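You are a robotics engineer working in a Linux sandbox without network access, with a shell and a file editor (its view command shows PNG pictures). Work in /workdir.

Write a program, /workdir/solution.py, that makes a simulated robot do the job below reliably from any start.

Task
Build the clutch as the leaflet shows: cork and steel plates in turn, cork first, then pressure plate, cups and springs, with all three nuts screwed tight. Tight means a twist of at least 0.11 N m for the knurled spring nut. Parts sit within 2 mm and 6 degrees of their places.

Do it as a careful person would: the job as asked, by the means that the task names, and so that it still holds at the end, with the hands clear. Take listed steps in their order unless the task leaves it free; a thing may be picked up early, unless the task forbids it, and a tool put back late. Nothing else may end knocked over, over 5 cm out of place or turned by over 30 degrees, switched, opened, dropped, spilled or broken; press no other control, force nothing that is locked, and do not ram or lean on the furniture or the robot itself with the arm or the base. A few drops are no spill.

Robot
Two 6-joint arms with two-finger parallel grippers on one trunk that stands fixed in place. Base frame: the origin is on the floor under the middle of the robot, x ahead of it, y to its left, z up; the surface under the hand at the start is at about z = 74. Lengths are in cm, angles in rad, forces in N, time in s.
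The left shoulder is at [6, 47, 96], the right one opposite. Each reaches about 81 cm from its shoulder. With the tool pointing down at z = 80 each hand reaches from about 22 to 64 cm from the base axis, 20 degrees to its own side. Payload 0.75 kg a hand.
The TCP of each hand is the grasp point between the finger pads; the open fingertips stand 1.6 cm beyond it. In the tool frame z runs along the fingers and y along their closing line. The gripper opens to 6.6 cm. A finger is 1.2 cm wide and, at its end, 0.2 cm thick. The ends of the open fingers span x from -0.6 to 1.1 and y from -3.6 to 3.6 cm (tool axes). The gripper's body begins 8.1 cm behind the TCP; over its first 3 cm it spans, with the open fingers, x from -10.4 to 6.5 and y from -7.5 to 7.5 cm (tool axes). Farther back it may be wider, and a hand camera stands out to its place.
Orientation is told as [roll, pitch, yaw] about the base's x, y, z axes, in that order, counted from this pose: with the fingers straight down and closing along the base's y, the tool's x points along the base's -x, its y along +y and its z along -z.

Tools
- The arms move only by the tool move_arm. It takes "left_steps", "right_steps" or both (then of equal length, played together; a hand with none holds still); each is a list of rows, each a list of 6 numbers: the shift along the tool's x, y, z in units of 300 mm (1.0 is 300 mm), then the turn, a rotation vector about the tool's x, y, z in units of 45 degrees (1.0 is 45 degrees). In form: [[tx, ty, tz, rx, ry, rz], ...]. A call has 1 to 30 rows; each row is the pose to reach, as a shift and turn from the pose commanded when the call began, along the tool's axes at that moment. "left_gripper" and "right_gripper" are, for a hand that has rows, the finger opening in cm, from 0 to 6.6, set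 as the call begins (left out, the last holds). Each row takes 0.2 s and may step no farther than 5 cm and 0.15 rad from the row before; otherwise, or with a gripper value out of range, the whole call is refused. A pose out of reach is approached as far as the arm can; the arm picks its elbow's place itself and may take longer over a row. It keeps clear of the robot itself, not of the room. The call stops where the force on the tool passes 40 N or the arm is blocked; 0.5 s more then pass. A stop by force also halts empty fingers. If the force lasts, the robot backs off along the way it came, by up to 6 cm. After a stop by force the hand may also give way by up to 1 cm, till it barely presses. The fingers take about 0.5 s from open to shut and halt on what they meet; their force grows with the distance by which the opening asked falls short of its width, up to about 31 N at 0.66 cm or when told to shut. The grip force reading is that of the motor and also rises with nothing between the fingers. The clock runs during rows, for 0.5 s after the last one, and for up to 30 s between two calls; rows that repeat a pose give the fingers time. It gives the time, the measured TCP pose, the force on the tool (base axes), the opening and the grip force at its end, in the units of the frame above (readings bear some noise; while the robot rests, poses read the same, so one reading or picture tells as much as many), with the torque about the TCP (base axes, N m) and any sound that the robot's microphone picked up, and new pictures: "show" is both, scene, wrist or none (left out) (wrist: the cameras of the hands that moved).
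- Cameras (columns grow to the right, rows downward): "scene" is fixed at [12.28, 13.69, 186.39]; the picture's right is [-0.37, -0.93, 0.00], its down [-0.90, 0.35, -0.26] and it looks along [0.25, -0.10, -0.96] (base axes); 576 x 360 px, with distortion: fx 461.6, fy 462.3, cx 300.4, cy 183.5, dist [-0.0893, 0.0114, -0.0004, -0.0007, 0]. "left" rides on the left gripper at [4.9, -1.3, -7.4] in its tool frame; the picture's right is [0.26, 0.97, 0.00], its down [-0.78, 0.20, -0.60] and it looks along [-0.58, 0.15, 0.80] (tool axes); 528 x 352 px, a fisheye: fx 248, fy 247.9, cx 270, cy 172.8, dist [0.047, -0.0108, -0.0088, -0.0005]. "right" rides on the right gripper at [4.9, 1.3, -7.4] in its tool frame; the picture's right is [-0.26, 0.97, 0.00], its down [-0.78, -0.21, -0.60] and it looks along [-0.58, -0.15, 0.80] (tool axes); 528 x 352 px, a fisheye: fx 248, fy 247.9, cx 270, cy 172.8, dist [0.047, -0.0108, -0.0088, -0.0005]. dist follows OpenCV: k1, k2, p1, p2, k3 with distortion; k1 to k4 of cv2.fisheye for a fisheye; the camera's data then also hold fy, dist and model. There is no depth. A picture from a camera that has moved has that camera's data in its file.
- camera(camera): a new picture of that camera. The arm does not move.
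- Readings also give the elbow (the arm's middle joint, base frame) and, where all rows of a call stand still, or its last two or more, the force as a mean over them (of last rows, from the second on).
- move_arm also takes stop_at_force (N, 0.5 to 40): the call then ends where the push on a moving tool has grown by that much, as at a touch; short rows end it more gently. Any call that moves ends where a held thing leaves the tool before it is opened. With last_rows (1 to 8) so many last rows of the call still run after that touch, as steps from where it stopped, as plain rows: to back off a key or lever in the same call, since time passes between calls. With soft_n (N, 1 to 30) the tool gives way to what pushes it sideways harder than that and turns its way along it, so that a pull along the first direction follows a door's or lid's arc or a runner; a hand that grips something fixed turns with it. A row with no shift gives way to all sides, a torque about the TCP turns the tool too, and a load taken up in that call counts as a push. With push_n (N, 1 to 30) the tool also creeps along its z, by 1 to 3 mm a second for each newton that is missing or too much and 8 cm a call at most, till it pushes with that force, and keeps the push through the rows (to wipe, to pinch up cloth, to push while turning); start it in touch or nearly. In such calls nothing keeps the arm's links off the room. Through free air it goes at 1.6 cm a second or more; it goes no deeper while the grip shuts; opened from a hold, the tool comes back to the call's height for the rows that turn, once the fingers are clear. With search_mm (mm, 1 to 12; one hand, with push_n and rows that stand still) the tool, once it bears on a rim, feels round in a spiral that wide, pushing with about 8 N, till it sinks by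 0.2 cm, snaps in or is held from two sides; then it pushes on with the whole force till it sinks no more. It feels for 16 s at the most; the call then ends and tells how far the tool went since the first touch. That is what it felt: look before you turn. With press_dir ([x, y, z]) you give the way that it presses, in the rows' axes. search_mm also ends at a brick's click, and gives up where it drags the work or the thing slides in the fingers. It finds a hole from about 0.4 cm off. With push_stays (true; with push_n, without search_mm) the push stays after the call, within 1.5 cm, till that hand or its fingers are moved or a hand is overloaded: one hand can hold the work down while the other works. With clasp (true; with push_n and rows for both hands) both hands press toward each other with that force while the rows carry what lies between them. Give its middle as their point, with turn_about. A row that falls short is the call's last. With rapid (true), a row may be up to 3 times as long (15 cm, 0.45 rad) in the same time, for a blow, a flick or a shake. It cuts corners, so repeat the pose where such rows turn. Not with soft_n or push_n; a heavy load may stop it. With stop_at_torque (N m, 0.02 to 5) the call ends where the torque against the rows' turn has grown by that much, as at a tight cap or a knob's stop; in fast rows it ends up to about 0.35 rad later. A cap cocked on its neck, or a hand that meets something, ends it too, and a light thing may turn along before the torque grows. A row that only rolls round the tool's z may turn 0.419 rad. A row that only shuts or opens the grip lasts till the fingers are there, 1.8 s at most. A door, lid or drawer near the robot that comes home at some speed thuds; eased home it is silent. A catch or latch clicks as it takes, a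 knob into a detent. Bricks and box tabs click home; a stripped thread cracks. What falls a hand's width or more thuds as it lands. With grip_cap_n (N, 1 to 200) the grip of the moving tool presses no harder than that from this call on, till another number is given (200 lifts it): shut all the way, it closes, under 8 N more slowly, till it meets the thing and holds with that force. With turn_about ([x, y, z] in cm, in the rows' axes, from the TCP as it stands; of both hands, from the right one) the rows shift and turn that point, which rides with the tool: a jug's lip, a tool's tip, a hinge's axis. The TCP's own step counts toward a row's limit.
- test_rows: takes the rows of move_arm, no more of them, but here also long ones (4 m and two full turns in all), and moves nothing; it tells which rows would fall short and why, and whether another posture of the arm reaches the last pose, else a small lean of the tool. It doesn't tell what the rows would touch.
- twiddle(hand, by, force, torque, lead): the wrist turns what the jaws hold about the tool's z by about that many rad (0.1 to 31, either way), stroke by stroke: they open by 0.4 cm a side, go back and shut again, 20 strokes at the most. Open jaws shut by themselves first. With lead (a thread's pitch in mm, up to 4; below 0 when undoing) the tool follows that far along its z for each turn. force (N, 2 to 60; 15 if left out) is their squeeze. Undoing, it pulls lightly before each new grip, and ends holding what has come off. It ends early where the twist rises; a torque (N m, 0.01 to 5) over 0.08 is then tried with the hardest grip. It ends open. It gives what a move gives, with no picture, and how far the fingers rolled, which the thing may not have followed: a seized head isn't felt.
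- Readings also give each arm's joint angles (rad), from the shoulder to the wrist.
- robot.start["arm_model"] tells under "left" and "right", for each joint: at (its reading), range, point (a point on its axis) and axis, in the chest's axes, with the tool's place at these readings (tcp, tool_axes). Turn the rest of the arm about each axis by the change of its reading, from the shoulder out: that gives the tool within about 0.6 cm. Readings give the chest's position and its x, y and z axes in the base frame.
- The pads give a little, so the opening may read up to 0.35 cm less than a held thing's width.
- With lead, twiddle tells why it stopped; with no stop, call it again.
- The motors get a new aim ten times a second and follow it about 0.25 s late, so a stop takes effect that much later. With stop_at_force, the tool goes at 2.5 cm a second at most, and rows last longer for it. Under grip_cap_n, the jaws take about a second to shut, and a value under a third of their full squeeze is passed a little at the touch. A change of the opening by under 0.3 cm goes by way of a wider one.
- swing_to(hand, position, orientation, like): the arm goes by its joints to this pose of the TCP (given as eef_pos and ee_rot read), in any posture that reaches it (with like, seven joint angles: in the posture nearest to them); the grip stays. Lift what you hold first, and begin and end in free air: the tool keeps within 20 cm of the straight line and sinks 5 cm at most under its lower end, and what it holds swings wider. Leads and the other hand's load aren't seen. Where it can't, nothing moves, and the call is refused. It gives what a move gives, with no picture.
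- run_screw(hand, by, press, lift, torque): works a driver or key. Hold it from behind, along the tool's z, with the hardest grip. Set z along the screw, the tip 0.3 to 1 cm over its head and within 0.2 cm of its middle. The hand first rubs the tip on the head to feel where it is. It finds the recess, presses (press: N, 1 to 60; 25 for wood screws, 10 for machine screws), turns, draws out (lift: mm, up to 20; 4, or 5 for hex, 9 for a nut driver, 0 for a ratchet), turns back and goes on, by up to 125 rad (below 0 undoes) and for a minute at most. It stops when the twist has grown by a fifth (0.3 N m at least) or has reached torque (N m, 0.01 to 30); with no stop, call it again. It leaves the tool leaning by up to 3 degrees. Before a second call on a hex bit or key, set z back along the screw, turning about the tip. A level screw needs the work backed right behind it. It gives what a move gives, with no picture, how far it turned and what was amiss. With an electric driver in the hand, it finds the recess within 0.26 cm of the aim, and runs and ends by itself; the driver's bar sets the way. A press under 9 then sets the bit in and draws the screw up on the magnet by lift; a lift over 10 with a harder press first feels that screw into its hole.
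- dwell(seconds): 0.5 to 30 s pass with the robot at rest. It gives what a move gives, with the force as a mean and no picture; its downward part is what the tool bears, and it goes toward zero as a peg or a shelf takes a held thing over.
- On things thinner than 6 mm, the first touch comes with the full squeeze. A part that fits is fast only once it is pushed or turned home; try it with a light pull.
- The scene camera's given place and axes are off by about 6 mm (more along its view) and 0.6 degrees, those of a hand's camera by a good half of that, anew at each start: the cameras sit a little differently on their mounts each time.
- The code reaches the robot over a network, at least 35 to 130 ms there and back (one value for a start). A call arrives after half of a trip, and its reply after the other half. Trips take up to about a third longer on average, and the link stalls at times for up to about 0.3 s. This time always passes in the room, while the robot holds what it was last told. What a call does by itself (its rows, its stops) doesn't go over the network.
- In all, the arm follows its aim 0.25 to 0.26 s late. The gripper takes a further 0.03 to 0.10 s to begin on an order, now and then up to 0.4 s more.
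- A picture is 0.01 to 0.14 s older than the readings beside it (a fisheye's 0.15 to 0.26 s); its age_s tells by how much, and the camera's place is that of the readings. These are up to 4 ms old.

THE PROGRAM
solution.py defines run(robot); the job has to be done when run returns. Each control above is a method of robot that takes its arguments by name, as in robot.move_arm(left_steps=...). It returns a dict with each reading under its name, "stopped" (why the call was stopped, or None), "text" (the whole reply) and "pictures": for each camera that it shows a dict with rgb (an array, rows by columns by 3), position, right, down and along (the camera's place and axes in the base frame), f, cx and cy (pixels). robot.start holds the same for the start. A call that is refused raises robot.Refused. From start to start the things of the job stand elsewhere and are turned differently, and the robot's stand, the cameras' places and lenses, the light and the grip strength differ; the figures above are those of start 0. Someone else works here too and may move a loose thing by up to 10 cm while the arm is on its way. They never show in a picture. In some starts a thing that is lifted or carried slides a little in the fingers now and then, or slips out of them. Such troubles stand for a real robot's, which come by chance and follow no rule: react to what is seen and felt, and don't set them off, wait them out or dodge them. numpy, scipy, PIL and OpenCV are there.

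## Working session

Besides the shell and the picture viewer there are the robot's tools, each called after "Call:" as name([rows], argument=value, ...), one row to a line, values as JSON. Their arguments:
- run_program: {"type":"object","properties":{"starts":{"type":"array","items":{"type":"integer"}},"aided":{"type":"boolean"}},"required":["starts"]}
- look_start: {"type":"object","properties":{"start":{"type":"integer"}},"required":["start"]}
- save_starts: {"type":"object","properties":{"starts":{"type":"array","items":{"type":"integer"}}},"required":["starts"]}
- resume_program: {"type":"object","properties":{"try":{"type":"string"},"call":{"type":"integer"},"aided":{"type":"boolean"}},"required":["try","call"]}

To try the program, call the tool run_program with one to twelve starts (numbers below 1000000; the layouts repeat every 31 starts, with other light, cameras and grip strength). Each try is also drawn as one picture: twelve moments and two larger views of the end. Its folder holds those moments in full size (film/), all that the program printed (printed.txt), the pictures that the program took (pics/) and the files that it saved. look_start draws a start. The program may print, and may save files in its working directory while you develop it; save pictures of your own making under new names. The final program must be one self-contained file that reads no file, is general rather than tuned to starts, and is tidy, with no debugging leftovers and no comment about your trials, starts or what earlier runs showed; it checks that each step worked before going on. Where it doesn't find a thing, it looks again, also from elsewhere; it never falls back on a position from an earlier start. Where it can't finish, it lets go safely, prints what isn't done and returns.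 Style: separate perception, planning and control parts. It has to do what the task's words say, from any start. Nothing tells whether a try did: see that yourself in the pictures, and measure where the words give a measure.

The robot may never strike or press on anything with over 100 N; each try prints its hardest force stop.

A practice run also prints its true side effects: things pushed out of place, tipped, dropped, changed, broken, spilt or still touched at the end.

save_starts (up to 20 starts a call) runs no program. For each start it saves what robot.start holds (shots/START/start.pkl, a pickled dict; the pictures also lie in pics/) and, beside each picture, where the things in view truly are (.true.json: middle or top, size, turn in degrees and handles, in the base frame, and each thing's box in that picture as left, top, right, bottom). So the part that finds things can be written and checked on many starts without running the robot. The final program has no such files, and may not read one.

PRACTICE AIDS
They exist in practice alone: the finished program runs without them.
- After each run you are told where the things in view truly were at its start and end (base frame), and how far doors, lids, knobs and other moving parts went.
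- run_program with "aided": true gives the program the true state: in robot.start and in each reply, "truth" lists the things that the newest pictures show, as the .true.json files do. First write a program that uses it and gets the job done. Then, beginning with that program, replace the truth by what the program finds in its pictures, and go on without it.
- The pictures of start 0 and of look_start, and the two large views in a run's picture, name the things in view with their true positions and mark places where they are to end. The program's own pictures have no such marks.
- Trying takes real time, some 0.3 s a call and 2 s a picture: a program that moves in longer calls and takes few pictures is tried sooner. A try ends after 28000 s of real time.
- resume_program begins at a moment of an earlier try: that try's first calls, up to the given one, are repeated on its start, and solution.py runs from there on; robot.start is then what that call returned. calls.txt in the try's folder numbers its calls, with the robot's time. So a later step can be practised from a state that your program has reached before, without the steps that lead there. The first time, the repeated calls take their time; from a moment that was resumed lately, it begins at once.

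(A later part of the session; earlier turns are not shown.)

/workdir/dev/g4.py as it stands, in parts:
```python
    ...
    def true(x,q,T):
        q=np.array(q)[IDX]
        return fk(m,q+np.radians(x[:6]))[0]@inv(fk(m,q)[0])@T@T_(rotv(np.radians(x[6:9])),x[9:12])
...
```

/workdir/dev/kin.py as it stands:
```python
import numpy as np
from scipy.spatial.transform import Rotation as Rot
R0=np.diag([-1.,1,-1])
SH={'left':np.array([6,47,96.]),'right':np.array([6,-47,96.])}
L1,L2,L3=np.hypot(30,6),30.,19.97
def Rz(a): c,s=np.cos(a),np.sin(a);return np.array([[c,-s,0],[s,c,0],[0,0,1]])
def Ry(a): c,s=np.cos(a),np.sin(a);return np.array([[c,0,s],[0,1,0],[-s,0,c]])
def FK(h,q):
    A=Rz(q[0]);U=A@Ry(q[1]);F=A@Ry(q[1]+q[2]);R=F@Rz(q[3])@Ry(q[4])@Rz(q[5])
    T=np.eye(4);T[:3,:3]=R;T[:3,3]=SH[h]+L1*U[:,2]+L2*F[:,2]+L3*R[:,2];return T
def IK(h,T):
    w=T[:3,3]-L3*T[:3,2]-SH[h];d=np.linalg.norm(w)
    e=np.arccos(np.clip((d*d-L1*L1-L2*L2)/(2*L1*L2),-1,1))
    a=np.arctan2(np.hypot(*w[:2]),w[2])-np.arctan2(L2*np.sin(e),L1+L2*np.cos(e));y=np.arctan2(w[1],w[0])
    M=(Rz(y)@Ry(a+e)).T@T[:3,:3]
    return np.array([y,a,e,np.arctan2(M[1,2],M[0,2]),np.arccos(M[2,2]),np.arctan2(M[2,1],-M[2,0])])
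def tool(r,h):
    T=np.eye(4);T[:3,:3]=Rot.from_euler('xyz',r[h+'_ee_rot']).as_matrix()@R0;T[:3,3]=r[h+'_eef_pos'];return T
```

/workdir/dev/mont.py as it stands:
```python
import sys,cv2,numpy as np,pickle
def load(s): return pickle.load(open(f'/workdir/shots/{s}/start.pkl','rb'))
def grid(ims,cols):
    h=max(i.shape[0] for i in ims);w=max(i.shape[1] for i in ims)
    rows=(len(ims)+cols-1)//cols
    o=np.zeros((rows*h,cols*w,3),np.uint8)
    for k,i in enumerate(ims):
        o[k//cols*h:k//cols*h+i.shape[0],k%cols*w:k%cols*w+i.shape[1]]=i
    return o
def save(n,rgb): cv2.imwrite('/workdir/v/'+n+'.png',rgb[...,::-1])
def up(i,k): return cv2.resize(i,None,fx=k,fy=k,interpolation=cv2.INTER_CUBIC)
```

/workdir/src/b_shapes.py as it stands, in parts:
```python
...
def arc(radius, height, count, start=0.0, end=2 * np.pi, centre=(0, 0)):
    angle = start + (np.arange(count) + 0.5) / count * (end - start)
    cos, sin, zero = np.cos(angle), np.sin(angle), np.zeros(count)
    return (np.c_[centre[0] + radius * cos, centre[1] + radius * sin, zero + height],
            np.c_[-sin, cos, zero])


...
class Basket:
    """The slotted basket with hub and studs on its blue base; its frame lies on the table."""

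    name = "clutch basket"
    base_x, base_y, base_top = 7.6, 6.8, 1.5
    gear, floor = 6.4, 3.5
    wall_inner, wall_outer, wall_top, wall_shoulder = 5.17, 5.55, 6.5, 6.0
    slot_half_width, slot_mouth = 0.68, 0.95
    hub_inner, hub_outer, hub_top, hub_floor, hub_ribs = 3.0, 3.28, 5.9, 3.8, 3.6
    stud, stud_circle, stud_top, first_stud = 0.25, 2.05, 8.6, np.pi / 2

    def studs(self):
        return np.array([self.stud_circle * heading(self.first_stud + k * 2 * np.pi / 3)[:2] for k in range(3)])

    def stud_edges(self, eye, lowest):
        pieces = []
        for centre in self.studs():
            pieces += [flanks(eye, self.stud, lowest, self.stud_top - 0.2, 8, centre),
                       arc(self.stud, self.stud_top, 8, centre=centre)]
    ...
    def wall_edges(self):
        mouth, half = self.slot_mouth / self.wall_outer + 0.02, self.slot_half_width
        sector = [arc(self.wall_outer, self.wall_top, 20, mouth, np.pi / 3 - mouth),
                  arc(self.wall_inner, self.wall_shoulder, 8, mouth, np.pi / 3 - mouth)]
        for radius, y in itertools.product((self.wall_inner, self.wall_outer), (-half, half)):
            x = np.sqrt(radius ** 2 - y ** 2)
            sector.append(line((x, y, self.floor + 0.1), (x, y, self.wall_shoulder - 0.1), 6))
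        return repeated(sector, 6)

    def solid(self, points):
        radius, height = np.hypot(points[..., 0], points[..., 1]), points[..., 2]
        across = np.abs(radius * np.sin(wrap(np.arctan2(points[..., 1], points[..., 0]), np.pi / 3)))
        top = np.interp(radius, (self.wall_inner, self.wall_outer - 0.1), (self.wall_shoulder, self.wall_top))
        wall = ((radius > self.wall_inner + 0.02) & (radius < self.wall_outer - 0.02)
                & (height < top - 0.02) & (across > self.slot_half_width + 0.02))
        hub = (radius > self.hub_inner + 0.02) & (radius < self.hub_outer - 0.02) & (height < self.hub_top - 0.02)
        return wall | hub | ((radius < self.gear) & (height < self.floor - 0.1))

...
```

```bash
cd /workdir; cat dev/lib.py; cat dev/h2.py; cat dev/tr.py
```

```text
import os,glob,pickle,json,sys
os.environ['OPENBLAS_NUM_THREADS']='1'
for f in sorted(glob.glob('/workdir/src/*.py')): exec(compile(open(f).read(),f,'exec'))
from mont import load,grid,save,up
np.set_printoptions(suppress=True,linewidth=200,precision=2)
def read_tool(r,h): return pose(Rotation.from_euler('xyz',r[h+'_ee_rot']).as_matrix()@DOWNWARD,r[h+'_eef_pos'])
def read_cam(d):
    u,_,v=np.linalg.svd(np.c_[d['right'],d['down'],d['along']]);return pose(u@v,d['position'])
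def overlay(pic,items,k=3,crop=None,mask=False,gamma=1):
    im=(255*(np.clip(pic.colour,0,255)/255)**gamma).astype(np.uint8)
    if mask: im[pic.free==0]=im[pic.free==0]//2+np.array([0,0,100],np.uint8)
    im=up(im,k).copy();U=[]
    for it,col in zip(items,[(0,255,0),(255,0,255),(0,255,255),(255,255,0)]*9):
        P,D,s=it[0].edges(pic.eye_in(it[1]));u=pic.project(apply(it[1],P[s]));u=u[pic.shows(u)];U.append(u)
        for a in u: cv2.circle(im,tuple(int(v) for v in ((a+.5)*k-.5)*4),3,col,-1,cv2.LINE_AA,2)
    if crop:
        u=np.concatenate(U);c=((u.min(0)+u.max(0))/2 if len(u) else np.array([264,100]))
        x0=int(np.clip(c[0]-crop[0]/2,0,528-crop[0]));y0=int(np.clip(c[1]-crop[1]/2,0,352-crop[1]))
        im=im[y0*k:(y0+crop[1])*k,x0*k:(x0+crop[0])*k]
    return np.ascontiguousarray(im)
def label(im,t):
    cv2.putText(im,t,(3,14),0,.5,(0,0,0),3);cv2.putText(im,t,(3,14),0,.5,(255,255,0),1);return im
def shape_bundle(views,names,prior,spreads=(2,1.5,1,1,.8,.7,.7),sig=.3):
    """views: [pic, shape, guess, pose]; tunes class attributes"""
    cls=type(views[0][1]);x0=np.array([getattr(cls,n) for n in names],float)
    for sp in spreads:
        H=np.eye(len(names))/sig**2;x=np.array([getattr(cls,n) for n in names],float);b=H@(x0-x)
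        for v in views:
            pic,sh,g,T=v;f=fit_shape(pic,sh,g,prior,(sp,),T);v[3]=T=f.pose
            eye=pic.eye_in(T);P,D,s=sh.edges(eye);s=s&pic.shows(pic.project(apply(T,P)))
            if s.sum()<8: continue
            m,w,J,_=edge_offsets(pic,T,P[s],D[s],sp);S=[];w=w*.15
            for n in names:
                a=getattr(cls,n);setattr(cls,n,a+1e-4);S.append(np.sum(J[:,:3]*(sh.edges(eye)[0]-P)[s],1)/1e-4);setattr(cls,n,a)
            S=np.array(S).T;A=np.linalg.inv(J.T*w@J+prior);C=S.T*w@J
            H+=S.T*w@S-C@A@C.T;b+=S.T*w@m-C@A@(J.T*w@m+prior@step_between(T,g))
        for n,v in zip(names,x+np.linalg.solve(H,b)): setattr(cls,n,float(v))
    print(', '.join('%s %.3f(%.3f)'%(n,getattr(cls,n),e) for n,e in zip(names,np.sqrt(np.diag(np.linalg.inv(H))))))
from lib import *
BV=pickle.load(open('bviews.pkl','rb'))
V=[];sh=Basket()
for s in BV:
    S=load(s);d=S['pictures']['left'];pic=Picture(d,read_cam(d));T=read_tool(S,'left');ft=Fingertips(6.6)
    P=np.array([T@pose(None,(x,y,z)) for x in np.arange(-.8,.81,.1) for y in np.arange(-.8,.81,.1) for z in (-.6,-.3,0,.3,.6)])
    H=inverse(pic.camera)@fit_shape(pic,ft,T,doubt(.3,.3,.35,.35),start=P[np.argmax(edge_scores(pic,ft,P,2))]).pose
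    for d,T in BV[s]:
        pic=Picture(d,inverse(T))
        for hull in ft.hulls(): pic.hide(apply(pic.camera@H,hull))
        P=slid(np.eye(4),.6,.1);b=P[np.argmax(edge_scores(pic,sh,P))]
        V.append([pic,sh,np.eye(4),fit_shape(pic,sh,np.eye(4),doubt(.4,.3,.6,1),start=b).pose])
N='base_top wall_inner wall_outer wall_top wall_shoulder slot_half_width hub_inner hub_outer hub_top stud stud_circle stud_top'.split()
pr=doubt(.4,.3,.6,1)
shape_bundle(V,N,pr,spreads=(2.5,2,2,1.5,1.5,1,1,.8,.7,.7))
F=[fit_shape(v[0],sh,v[2],pr,(.7,),v[3]) for v in V]
print(np.array([f.support for f in F]))
for k in range(0,56,4): print(step_between(np.eye(4),V[k][3])*[1,1,1,57,57,57])
save('a',grid([overlay(V[k][0],[(sh,V[k][3])],3,(240,200)) for k in (2,17,20,33,45,50)],3))
def prof(V,rs,zs,angs):
    R,Z,A=np.meshgrid(rs,zs,angs,indexing='xy');P=np.stack([R*np.cos(A),R*np.sin(A),Z],-1).astype(np.float32);D=np.stack([-np.sin(A),np.cos(A),0*A],-1).astype(np.float32)
    S=0;N=0
    for pic,sh,g,T in V:
        u=pic.project(apply(T,P));al=unit(pic.project(apply(T,P+.02*D))-u);f=sample(pic.edge_directions(.3),u)
        m=f[...,0]*(al[...,1]**2-al[...,0]**2)-f[...,1]*2*al[...,0]*al[...,1]
        nx,ny=al[...,1:],-al[...,:1];g=np.linalg.norm(sample(pic.slope_x,u)*nx+sample(pic.slope_y,u)*ny,axis=-1)
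        ok=pic.shows(u);S=S+(np.minimum(g,40)*np.maximum(m,0)*ok).sum(-1);N=N+ok.sum(-1)
    return S/N
rs=np.arange(2.6,6.6,.025);zs=np.arange(7.6,2.4,-.05)
a=prof(V[::2],rs,zs,np.radians([k*60+d for k in range(6) for d in (14,20,40,46)]))
im=cv2.applyColorMap(np.clip(a/a.max()*255,0,255).astype(np.uint8),cv2.COLORMAP_TURBO)[...,::-1]
im=cv2.resize(im,None,fx=6,fy=8,interpolation=cv2.INTER_CUBIC)
for r in np.arange(2.75,6.6,.25): x=int((r-2.6)/.025*6+3);cv2.line(im,(x,0),(x,2000),(255,255,255),1);cv2.putText(im,'%.2f'%r,(x,12),0,.4,(255,255,255))
for z in np.arange(2.5,7.6,.5): y=int((7.6-z)/.05*8+4);cv2.line(im,(0,y),(2000,y),(255,255,255),1);cv2.putText(im,'%.1f'%z,(0,y),0,.4,(255,255,255))
save('b',im)
import json,glob
def truth(s):
    out={}
    for c in ('scene','left','right'):
        for t in json.load(open(f'/workdir/shots/{s}/pics/000_{c}.true.json'))['things']:
            out[(t['name'],tuple(t['centre']))]=t
    return sorted(out.values(),key=lambda t:t['name'])
if __name__=='__main__':
  for s in range(4):
    print('--',s)
    for t in truth(s): print(t['name'],t['centre'],t['size'],t['yaw'],t['tilt'],t['foot_top_z'],{k:v for k,v in t.items() if k not in('name','centre','size','yaw','tilt','foot_top_z','box')})
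```

View /workdir/start0/pics/000_scene.png

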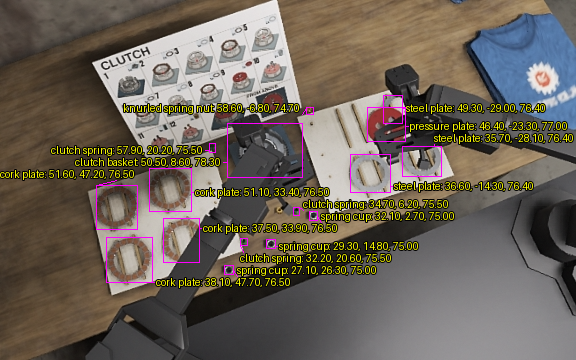

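View /workdir/start0/pics/000_left.png

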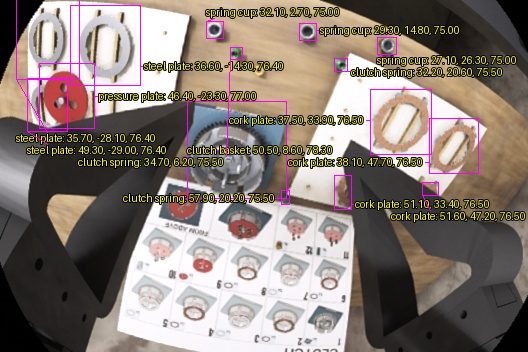

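```bash
cd /workdir; cat dev/mont.py dev/base.py dev/g7.py; python3 -c "
import json
d=json.load(open('shots/0/pics/000_scene.true.json'))
print(d.keys())
for t in d['things']: print(t)
"; ls runs/004_start0 runs/004_start0/pics; cat solution.py
```

```text
import sys,cv2,numpy as np,pickle
def load(s): return pickle.load(open(f'/workdir/shots/{s}/start.pkl','rb'))
def grid(ims,cols):
    h=max(i.shape[0] for i in ims);w=max(i.shape[1] for i in ims)
    rows=(len(ims)+cols-1)//cols
    o=np.zeros((rows*h,cols*w,3),np.uint8)
    for k,i in enumerate(ims):
        o[k//cols*h:k//cols*h+i.shape[0],k%cols*w:k%cols*w+i.shape[1]]=i
    return o
def save(n,rgb): cv2.imwrite('/workdir/v/'+n+'.png',rgb[...,::-1])
def up(i,k): return cv2.resize(i,None,fx=k,fy=k,interpolation=cv2.INTER_CUBIC)
import numpy as np, cv2, pickle
from scipy.spatial.transform import Rotation as Rot
from mont import *
R0=np.diag([-1.,1,-1])
def rotv(v): return cv2.Rodrigues(np.asarray(v,float))[0]
def vrot(R): return Rot.from_matrix(R).as_rotvec()
def T_(R=np.eye(3),p=(0,0,0)):
    T=np.eye(4);T[:3,:3]=R;T[:3,3]=p;return T
def inv(T): return T_(T[:3,:3].T,-T[:3,:3].T@T[:3,3])
def app(T,P): return P@T[:3,:3].T+T[:3,3]
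def rz(a): return rotv([0,0,a])
def tool(r,h): return T_(Rot.from_euler('xyz',r[h+'_ee_rot']).as_matrix()@R0,r[h+'_eef_pos'])
class Pic:
    def __init__(s,d):
        s.rgb=d['rgb'];s.f=np.array([d['f'],d['fy']]);s.c=np.array([d['cx'],d['cy']]);s.k=np.array(d['dist'])
        R=np.c_[d['right'],d['down'],d['along']];u,_,v=np.linalg.svd(R)
        s.T=T_(u@v,d['position']);s.img=s.rgb.astype(np.float32)
    def proj(s,X):
        r=np.hypot(X[...,0],X[...,1])+1e-9;t=np.arctan2(r,X[...,2]);t2=t*t;k=s.k
        td=t*(1+t2*(k[0]+t2*(k[1]+t2*(k[2]+t2*k[3]))))
        return X[...,:2]*(td/r)[...,None]*s.f+s.c
    def rays(s,uv):
        m=(np.asarray(uv,float)-s.c)/s.f;td=np.linalg.norm(m,axis=-1)+1e-9;t=td.copy();k=s.k
        for _ in range(8):
            t2=t*t;t=td/(1+t2*(k[0]+t2*(k[1]+t2*(k[2]+t2*k[3]))))
        return np.concatenate([m*(np.sin(t)/td)[...,None],np.cos(t)[...,None]],-1)
    def sample(s,uv,img=None):
        uv=uv.astype(np.float32)
        return cv2.remap(s.img if img is None else img,uv[...,0],uv[...,1],cv2.INTER_LINEAR)
    def ortho(s,Tco,half,res=.02,z=0,img=None):
        a=np.arange(-half,half,res)+res/2;x,y=np.meshgrid(a,-a)
        uv=s.proj(app(Tco,np.stack([x,y,0*x+z],-1))).astype(np.float32)
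        return cv2.remap(s.rgb if img is None else img,uv[...,0],uv[...,1],cv2.INTER_CUBIC)
    def onplane(s,uv,Tco,z=0):
        Ti=inv(Tco);d=s.rays(uv)@Ti[:3,:3].T;o=Ti[:3,3]
        return o+d*((z-o[2])/d[...,2])[...,None]
def circle(r,z,n=60,a0=0,a1=2*np.pi,c=(0,0)):
    a=a0+(np.arange(n)+.5)/n*(a1-a0)
    return np.c_[c[0]+r*np.cos(a),c[1]+r*np.sin(a),0*a+z],np.c_[-np.sin(a),np.cos(a),0*a]
def fit(pic,T,P,D,sig=(6,4,3,2,1.5,1,1,.7)):
    for s in sig:
        X=app(T,P);uv=pic.proj(X)
        Jx=np.stack([(pic.proj(X+T[:3,i]*1e-3)-uv)/1e-3 for i in range(3)],-1)
        t=np.einsum('nij,nj->ni',Jx,D);n=np.c_[t[:,1],-t[:,0]];n/=np.linalg.norm(n,axis=1)[:,None]+1e-9
        g=np.einsum('ni,nij->nj',n,Jx);J=np.c_[g,np.cross(P,g)]
        d=np.linspace(-2.5*s-1,2.5*s+1,21)
        q=uv[:,None]+d[None,:,None]*n[:,None]
        e=np.linalg.norm(pic.sample(q+.7*n[:,None])-pic.sample(q-.7*n[:,None]),axis=-1)
        e=e**3/((e**3).max(1,keepdims=True)+20**3)
        w=e*np.exp(-.5*(d/s)**2)
        W=w.sum(1)+1e-6;m=(w*d).sum(1)/W;v=(w*d*d).sum(1)/W-m*m
        ok=(uv>3).all(1)&(uv<[524,348]).all(1)&(pic.sample(uv[:,None])[:,0].max(1)>60)
        wt=ok*W/(W+.5)/(v+.3)/(1+(m/s)**2)
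        H=J.T@(J*wt[:,None])+np.diag([1,1,1,300,300,300])*.5
        x=np.linalg.solve(H,J.T@(wt*m))
        T=T@T_(rotv(x[3:]),x[:3])
    return T,np.sqrt((wt*m*m).sum()/wt.sum()),wt.mean()
def draw(pic,T,P,k=3,im=None,col=(0,255,0)):
    if im is None: im=up(pic.rgb,k).copy()
    for u in pic.proj(app(T,P)):
        if np.abs(u).max()<3000: cv2.circle(im,tuple(int(v) for v in (u+.5)*k),1,col,-1)
    return im
def seg(a,b,n):
    a=np.array(a,float);b=np.array(b,float);t=(np.arange(n)+.5)/n
    return a+t[:,None]*(b-a),np.tile((b-a)/np.linalg.norm(b-a),(n,1))
def cat(L): return [np.concatenate(a) for a in zip(*L)]
def tf(T,PD): return app(T,PD[0]),PD[1]@T[:3,:3].T
IDX=[0,1,3,4,5,6]
def fk(m,q,chest=(0,0,96.)):
    T=T_(p=chest);ax=[];pt=[]
    for i,j in enumerate(IDX):
        a=np.array(m['axis'][j]);a=a/np.linalg.norm(a);p=np.array(m['point'][j])
        ax.append(T[:3,:3]@a);pt.append(app(T,p))
        R=rotv(a*(q[i]-m['at'][j]));T=T@T_(R,p-R@p)
    u,_,v=np.linalg.svd(np.array(m['tool_axes']).T)
    return T@T_(u@v,m['tcp']),np.array(ax),np.array(pt)
from base import *
from scipy.optimize import least_squares
K=pickle.load(open('kin.pkl','rb'))
ims=[]
for s in (2,6):
    L=pickle.load(open(f'../runs/005_start{s}/log.pkl','rb'))
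    C=np.array([t['centre'] for t in L[0]['truth'] if t['name']=='cork plate'])
    d=C[1]-C[0]+C[3]-C[2];TT=T_(rz(np.arctan2(d[1],d[0])),[*C.mean(0)[:2],74])
    D=[k for k in K if k[0]==s]
    for z in ((1.4,2.3) if s==6 else (1.4,)):
        o=[]
        for r,k in zip(L[1:17],D):
            pic=Pic(r['pictures']['left']);Tc=k[3]@inv(k[2])@pic.T
            a=pic.ortho(inv(Tc)@TT,22,.06,z).astype(np.float32);a[a.max(2)<75]=np.nan;o.append(a)
        o=np.nan_to_num(np.nanmedian(o,0)).astype(np.uint8).copy()
        for v in range(-20,21,5):
            c=int((v+22)/.06);cv2.line(o,(c,0),(c,8),(255,0,0));cv2.putText(o,str(v),(c,20),0,.4,(255,0,0));cv2.line(o,(0,c),(8,c),(255,0,0));cv2.putText(o,str(-v),(10,c),0,.4,(255,0,0))
        ims.append(o)
save('a',grid(ims[1:],2))
dict_keys(['time_s', 'things'])
{'name': 'clutch basket', 'centre': [50.5, 8.6, 78.3], 'size': [15.2, 13.6, 8.6], 'yaw': -88.0, 'tilt': 0, 'foot_top_z': [74.0, 82.6], 'box': [227, 123, 302, 177]}
{'name': 'cork plate', 'centre': [37.5, 33.9, 76.5], 'size': [11.1, 10.2, 0.4], 'yaw': -83.0, 'tilt': 0, 'foot_top_z': [76.3, 76.6], 'box': [163, 218, 199, 262]}
{'name': 'steel plate', 'centre': [36.6, -14.3, 76.4], 'size': [9.9, 9.9, 0.2], 'yaw': -108.0, 'tilt': 0, 'foot_top_z': [76.3, 76.5], 'box': [350, 154, 390, 192]}
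{'name': 'cork plate', 'centre': [51.1, 33.4, 76.5], 'size': [11.1, 10.2, 0.4], 'yaw': -71.0, 'tilt': 0, 'foot_top_z': [76.3, 76.6], 'box': [149, 168, 191, 211]}
{'name': 'steel plate', 'centre': [35.7, -28.1, 76.4], 'size': [9.9, 9.9, 0.2], 'yaw': -91.0, 'tilt': 0, 'foot_top_z': [76.3, 76.5], 'box': [402, 146, 441, 176]}
{'name': 'cork plate', 'centre': [38.1, 47.7, 76.5], 'size': [11.1, 10.2, 0.4], 'yaw': -98.0, 'tilt': 0, 'foot_top_z': [76.3, 76.6], 'box': [106, 237, 152, 282]}
{'name': 'steel plate', 'centre': [49.3, -29.0, 76.4], 'size': [9.9, 9.9, 0.2], 'yaw': -114.0, 'tilt': 0, 'foot_top_z': [76.3, 76.5], 'box': [383, 95, 402, 123]}
{'name': 'cork plate', 'centre': [51.6, 47.2, 76.5], 'size': [11.1, 10.2, 0.4], 'yaw': -77.0, 'tilt': 0, 'foot_top_z': [76.3, 76.6], 'box': [96, 185, 137, 229]}
{'name': 'pressure plate', 'centre': [46.4, -23.3, 77.0], 'size': [10.2, 10.2, 1.6], 'yaw': 92.0, 'tilt': 10, 'foot_top_z': [75.1, 78.9], 'box': [367, 107, 405, 141]}
{'name': 'spring cup', 'centre': [27.1, 26.3, 75.0], 'size': [2.1, 2.1, 2.0], 'yaw': 178.0, 'tilt': 0, 'foot_top_z': [74.0, 76.0], 'box': [224, 265, 233, 274]}
{'name': 'clutch spring', 'centre': [32.2, 20.6, 75.5], 'size': [1.3, 1.3, 3.0], 'yaw': 82.0, 'tilt': 0, 'foot_top_z': [74.0, 77.0], 'box': [240, 238, 247, 245]}
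{'name': 'spring cup', 'centre': [32.1, 2.7, 75.0], 'size': [2.1, 2.1, 2.0], 'yaw': 176.0, 'tilt': 0, 'foot_top_z': [74.0, 76.0], 'box': [309, 211, 317, 220]}
{'name': 'clutch spring', 'centre': [57.9, 20.2, 75.5], 'size': [1.3, 1.3, 3.0], 'yaw': 98.0, 'tilt': 0, 'foot_top_z': [74.0, 77.0], 'box': [209, 143, 215, 152]}
{'name': 'spring cup', 'centre': [29.3, 14.8, 75.0], 'size': [2.1, 2.1, 2.0], 'yaw': -107.0, 'tilt': 0, 'foot_top_z': [74.0, 76.0], 'box': [266, 239, 275, 248]}
{'name': 'clutch spring', 'centre': [34.7, 6.2, 75.5], 'size': [1.3, 1.3, 3.0], 'yaw': -152.0, 'tilt': 0, 'foot_top_z': [74.0, 77.0], 'box': [293, 207, 299, 215]}
{'name': 'knurled spring nut', 'centre': [58.6, -6.8, 74.7], 'size': [1.5, 1.5, 1.6], 'yaw': -94.0, 'tilt': 90, 'foot_top_z': [73.9, 75.6], 'box': [306, 107, 313, 114]}
runs/004_start0:
calls.txt
film
film.png
log.pkl
pics
printed.txt
solution.py

runs/004_start0/pics:
000_left.json
000_left.png
000_right.json
000_right.png
000_scene.json
000_scene.png
002_right.json
002_right.png
005_left.json
005_left.png
007_left.json
007_left.png
010_left.json
010_left.png
012_left.json
012_left.png
014_left.json
014_left.png
017_left.json
017_left.png
019_left.json
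019_left.png
022_left.json
022_left.png
024_left.json
024_left.png
027_left.json
027_left.png
029_left.json
029_left.png
032_left.json
032_left.png
034_left.json
034_left.png
037_left.json
037_left.png
040_left.json
040_left.png
042_left.json
042_left.png
045_left.json
045_left.png
047_left.json
047_left.png
050_left.json
050_left.png
052_left.json
052_left.png
055_left.json
055_left.png
057_left.json
057_left.png
060_left.json
060_left.png
062_left.json
062_left.png
065_right.json
065_right.png
067_right.json
067_right.png
070_right.json
070_right.png
072_right.json
072_right.png
075_right.json
075_right.png
077_right.json
077_right.png
080_right.json
080_right.png
080_scene.json
080_scene.png
import sys,pickle;sys.path.insert(0,'/workdir/dev')
from kin import *
def run(robot):
    rng=np.random.default_rng(0)
    log=[];st=dict(robot.start);cmd={}
    for h,y in (('left',20),('right',-20)):
        r=robot.swing_to(hand=h,position=[40,y,95],orientation=[0,0,0]);print(r['text'])
        cmd[h]=np.eye(4);cmd[h][:3,:3]=R0;cmd[h][:3,3]=[40,y,95]
    def go(Q,n,hold,tag):
        kw={}
        for h in Q:
            T=FK(h,Q[h]);D=np.linalg.inv(cmd[h])@T;cmd[h]=T
            v=np.r_[D[:3,3]/30,Rot.from_matrix(D[:3,:3]).as_rotvec()/(np.pi/4)]
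            kw[h+'_steps']=[list(v*k/n) for k in range(1,n+1)]+[list(v)]*hold
        r=robot.move_arm(**kw);log.append((tag,n,hold,dict(Q),r))
    for base in ({'left':[48,22,90],'right':[52,-14,90]},{'left':[38,40,88],'right':[45,-30,88]}):
        Q={}
        for h in base:
            T=np.eye(4);T[:3,:3]=R0;T[:3,3]=base[h];Q[h]=IK(h,T)
        Q0=dict(Q)
        go(Q,8,0,'big')
        for k in range(3): go(Q,1,0,'still')
        for k in range(30):
            Q={h:Q[h]+(.003 if k<8 or k>=22 else -.003) for h in Q};go(Q,1,0,'ramp')
        for k in range(30):
            Q={h:Q0[h]+rng.normal(size=6)*.015 for h in Q};go(Q,1+2*(k%2),2*(k%3==0),'rand')
    pickle.dump(log,open('log.pkl','wb'))
```

```bash
cd /workdir/dev; cat > t1.py <<'E'
from lib import *
L=pickle.load(open('../runs/004_start0/log.pkl','rb'))
print(len(L),type(L[1]))
def im(k):
    r=L[k];p=r['pictures'];return list(p.values())[0]['rgb'] if 'left' not in p else p['left']['rgb']
save('a',grid([up(im(k)[::-1,::-1],2) for k in (11,12,4,7)],2))
save('b',grid([up(im(k)[::-1,::-1],1.5) for k in (16,17,18,19,28,29)],2))
E
python3 t1.py
```

```text
32 <class 'dict'>
```

View /workdir/v/a.png

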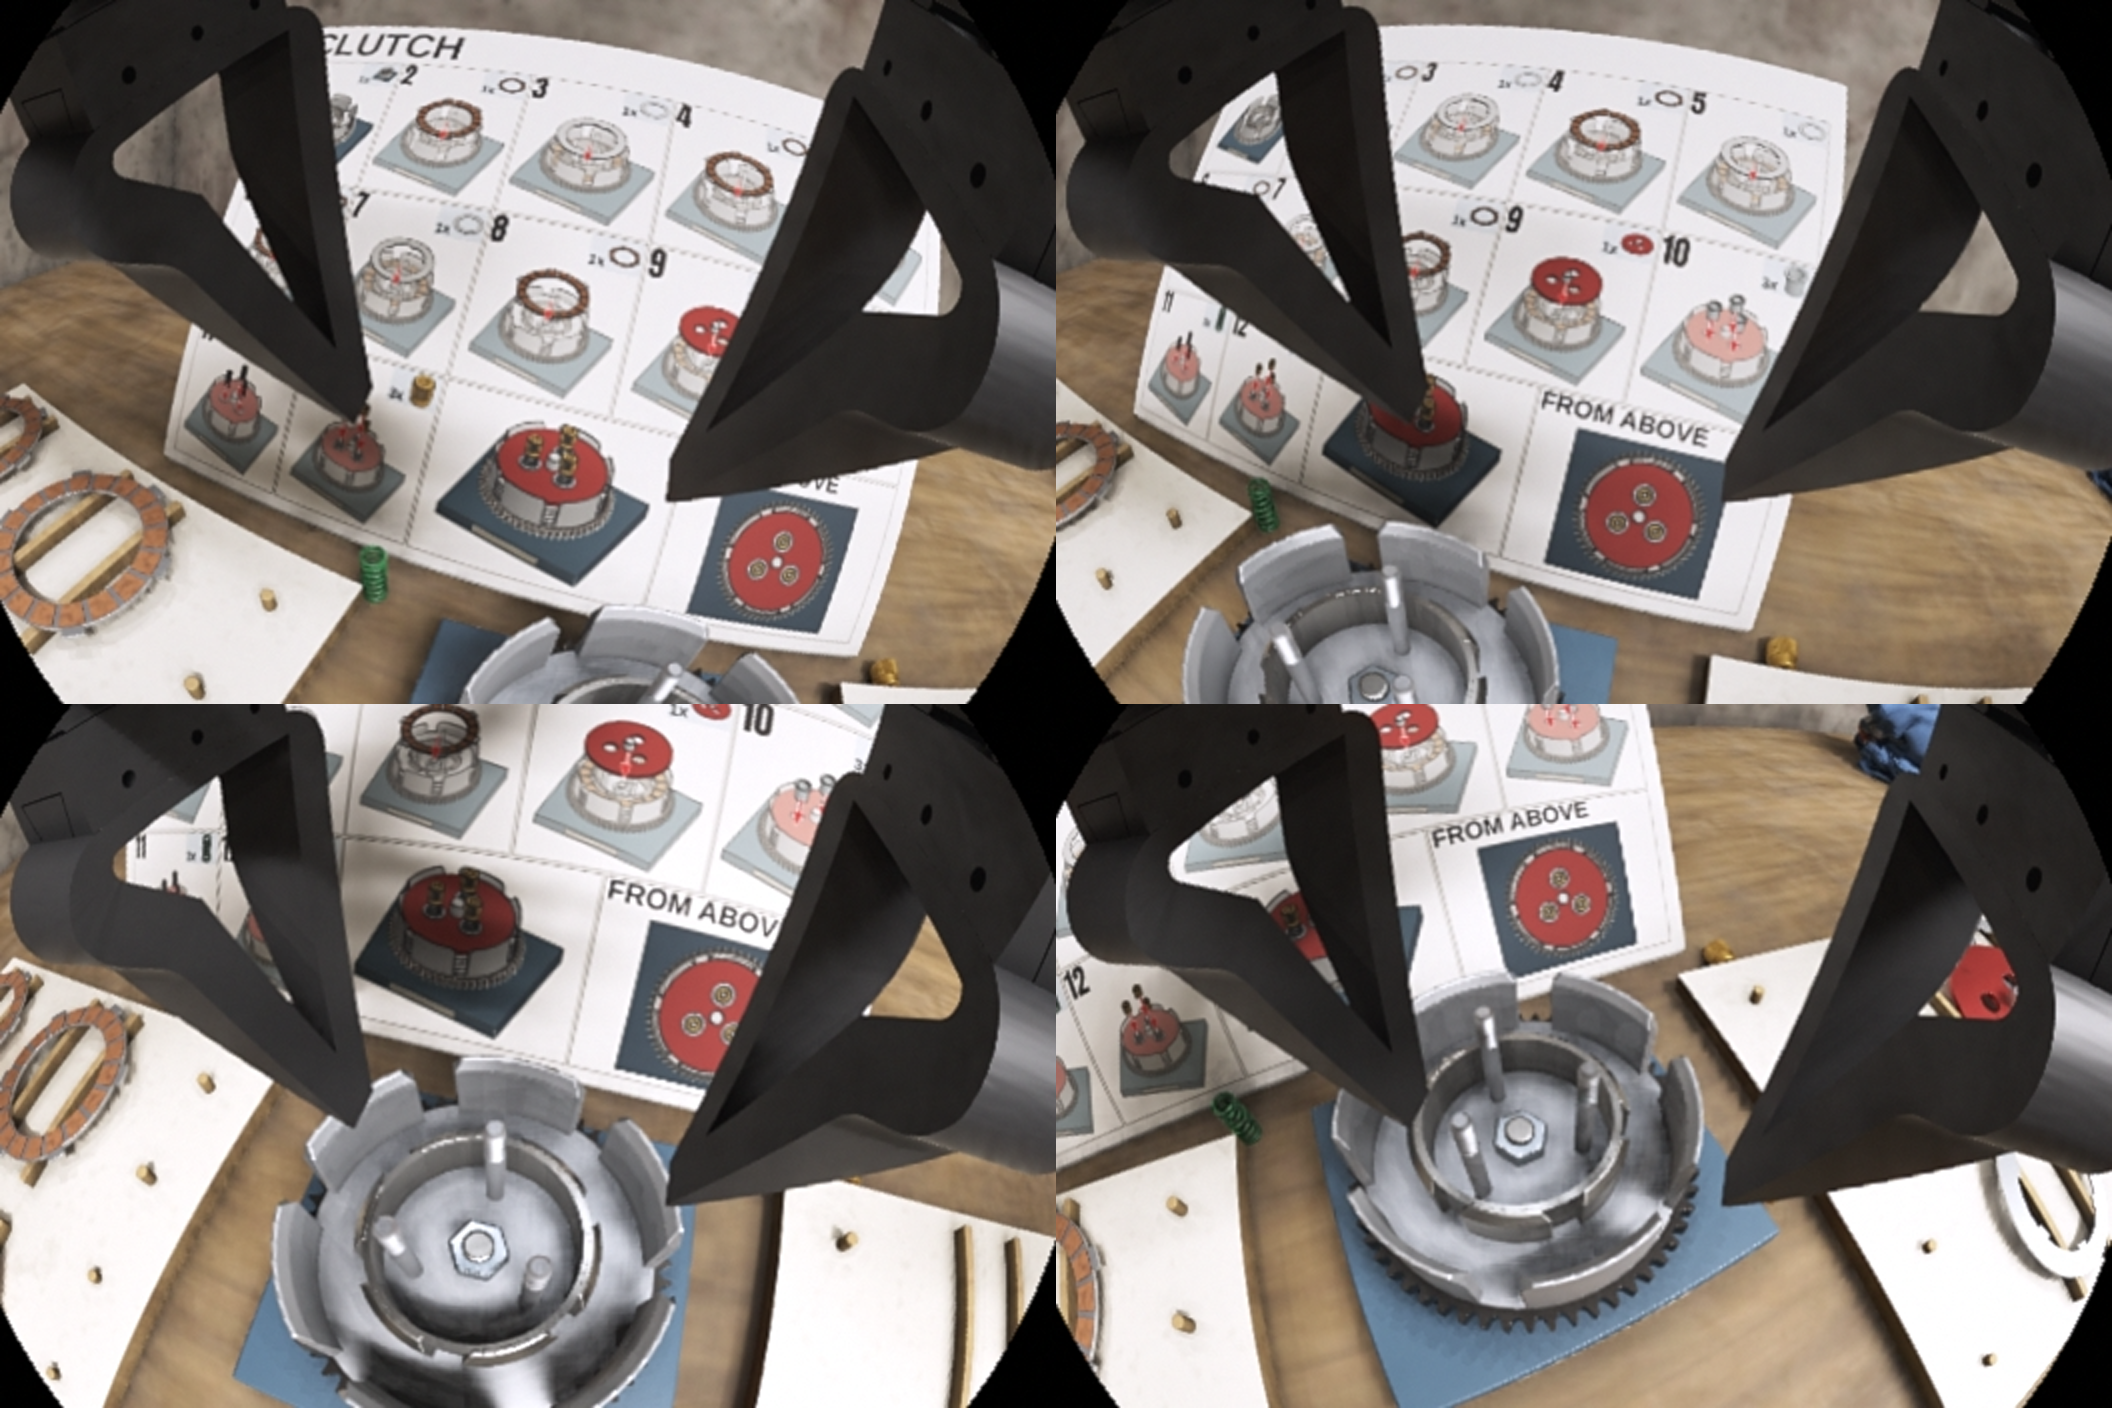

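View /workdir/v/b.png

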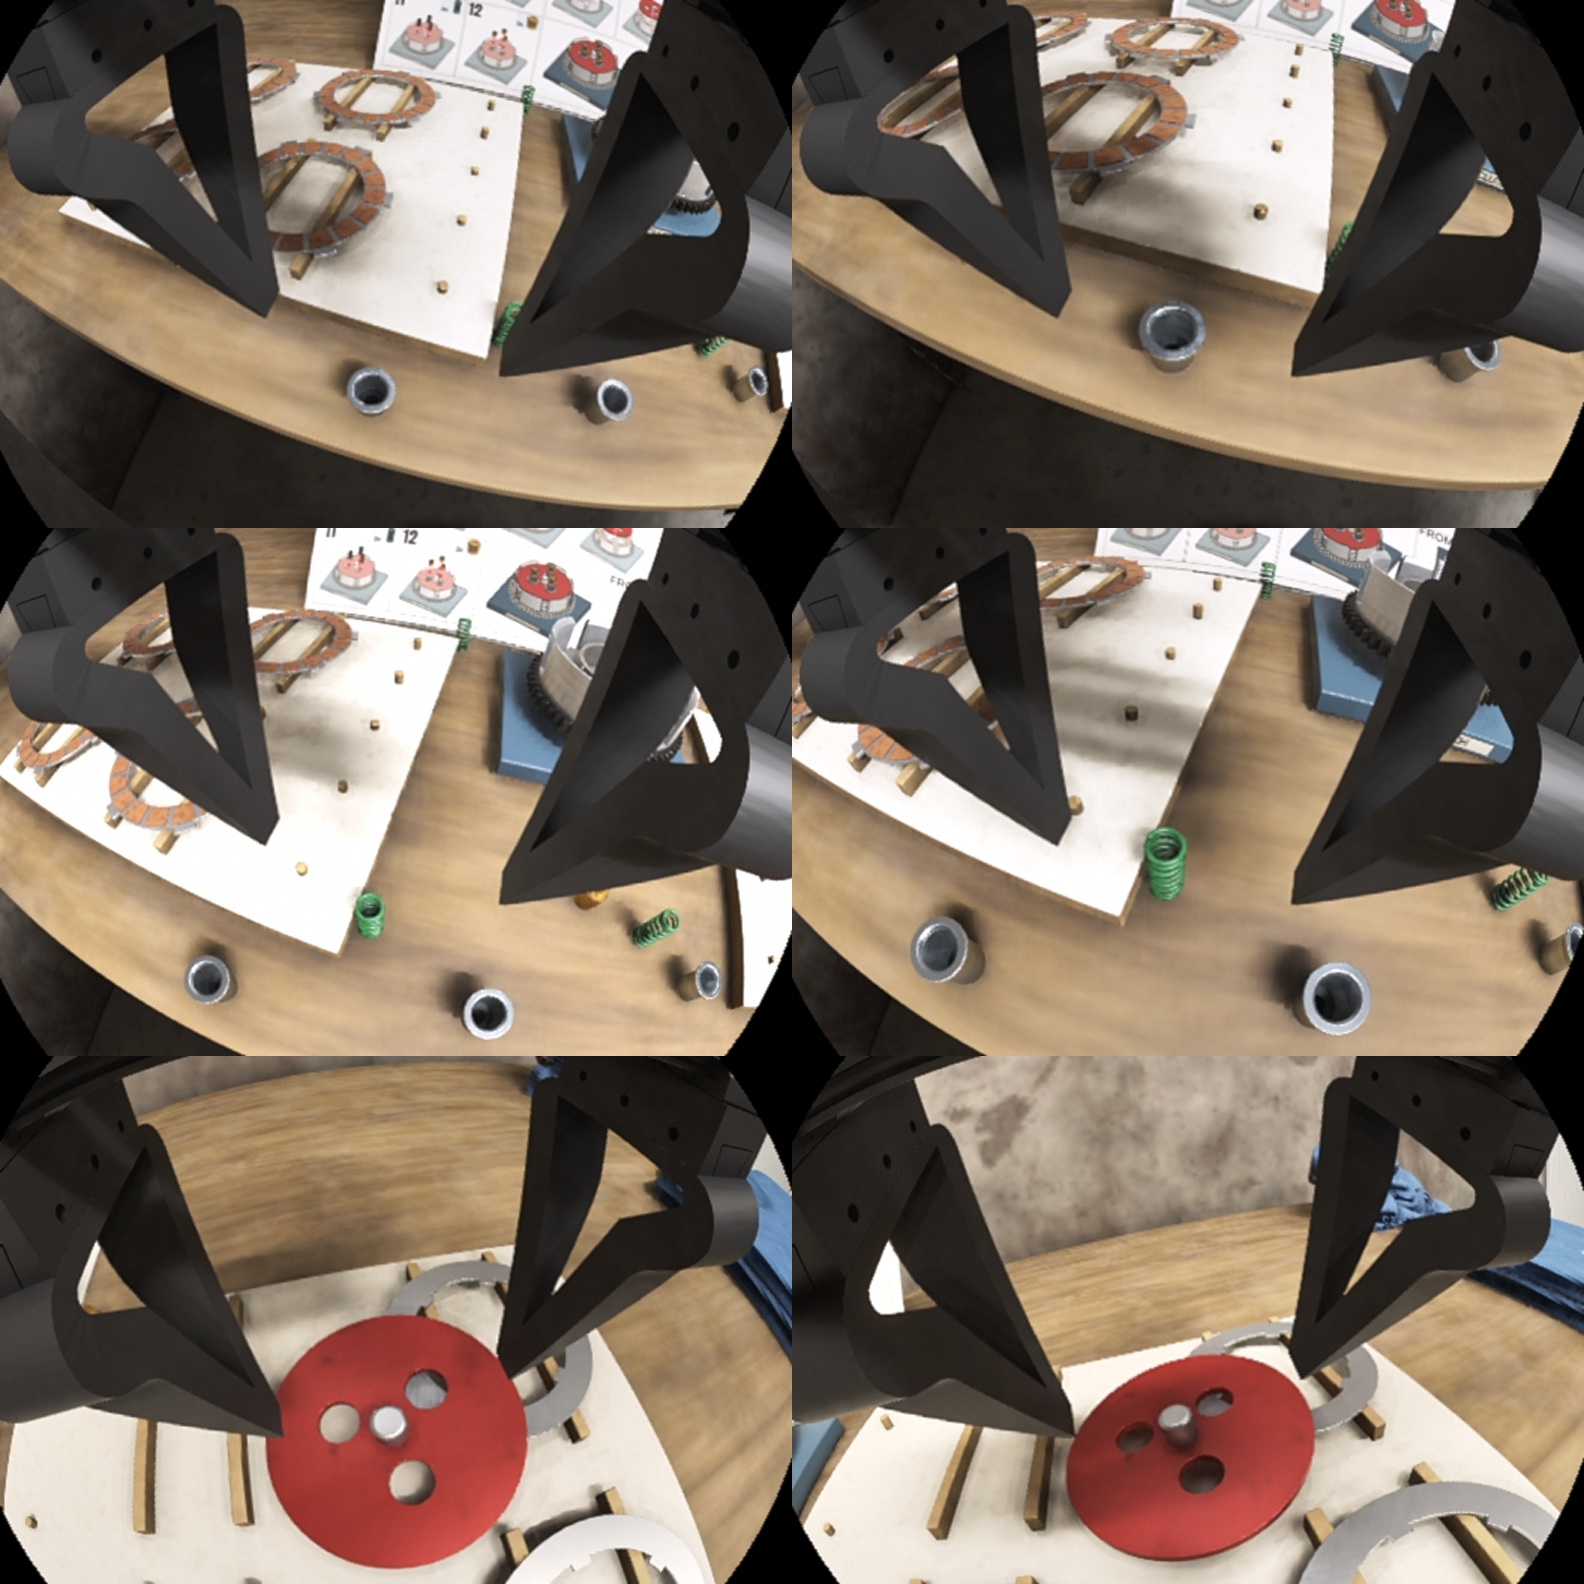

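```bash
cd /workdir; python3 - <<'E'
import re
s=open('src/b_shapes.py').read()
s=s.replace('''    gear, floor = 6.4, 3.5
    wall_inner, wall_outer, wall_top, wall_shoulder = 5.17, 5.55, 6.5, 6.0
    slot_half_width, slot_mouth = 0.68, 0.95
    hub_inner, hub_outer, hub_top, hub_floor, hub_ribs = 3.0, 3.28, 5.9, 3.8, 3.6
    stud, stud_circle, stud_top, first_stud = 0.25, 2.05, 8.6, np.pi / 2
''','''    gear, floor = 6.4, 4.0
    wall_inner, wall_lip, wall_outer, wall_top, wall_shoulder = 5.2, 5.44, 5.62, 6.95, 6.6
    slot_half_width, slot_mouth = 0.66, 0.95
    hub_inner, hub_outer, hub_top, hub_ribs = 3.03, 3.3, 5.97, 3.62
    stud, stud_circle, stud_top, first_stud = 0.25, 2.1, 8.6, np.pi / 2
''')
s=s.replace('''                  arc(self.wall_inner, self.wall_shoulder, 8, mouth, np.pi / 3 - mouth)]''','''                  arc(self.wall_lip, self.wall_top, 10, mouth, np.pi / 3 - mouth),
                  arc(self.wall_inner, self.wall_shoulder, 8, mouth, np.pi / 3 - mouth)]''')
s=s.replace("(self.wall_inner, self.wall_outer - 0.1), (self","(self.wall_inner, self.wall_lip), (self")
open('src/b_shapes.py','w').write(s)
s=open('dev/h2.py').read()
s=s.replace("N='base_top wall_inner","N='base_top wall_lip wall_inner")
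open('dev/h2.py','w').write(s)
E
cd dev; time python3 h2.py
```

```text
base_top 1.531(0.039), wall_lip 5.586(0.006), wall_inner 5.219(0.005), wall_outer 5.600(0.005), wall_top 6.775(0.040), wall_shoulder 6.647(0.041), slot_half_width 0.659(0.002), hub_inner 3.026(0.003), hub_outer 3.297(0.004), hub_top 5.986(0.041), stud 0.252(0.002), stud_circle 2.117(0.003), stud_top 8.650(0.042)
[0.66 0.6  0.64 0.6  0.55 0.65 0.53 0.65 0.66 0.6  0.65 0.65 0.57 0.64 0.61 0.55 0.62 0.56 0.54 0.62 0.54 0.67 0.58 0.59 0.65 0.64 0.53 0.61 0.65 0.63 0.64 0.65 0.55 0.62 0.53 0.67 0.64 0.61 0.67
 0.65 0.61 0.63 0.6  0.55 0.6  0.61 0.52 0.65 0.55 0.64 0.64 0.58 0.59 0.59 0.54 0.64]
[-0.1  -0.27 -0.07  0.11  0.51 -0.43]
[-0.   -0.17  0.07 -0.04 -0.08 -0.23]
[-0.08 -0.28 -0.05  0.13  0.31 -0.13]
[ 0.03 -0.22 -0.07  0.08  0.2  -0.15]
[ 0.04  0.24 -0.14 -0.23 -0.03 -0.02]
[-0.04  0.26  0.02  0.04  0.    0.11]
[ 0.11  0.24 -0.14 -0.13  0.04 -0.08]
[-0.15  0.21  0.02 -0.18 -0.22 -0.2 ]
[-0.26  0.23  0.15 -0.03  0.39  0.08]
[-0.2   0.2   0.01 -0.25 -0.1  -0.26]
[-0.14  0.3  -0.01 -0.08 -0.08 -0.34]
[-0.49 -1.01  0.1   0.03 -0.7  -0.51]
[-0.43 -0.99  0.37 -0.3  -0.38 -0.45]
[-0.53 -0.97  0.23 -0.1  -0.82 -0.49]
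real	1m7.973s
user	1m5.512s
sys	0m1.565s
```

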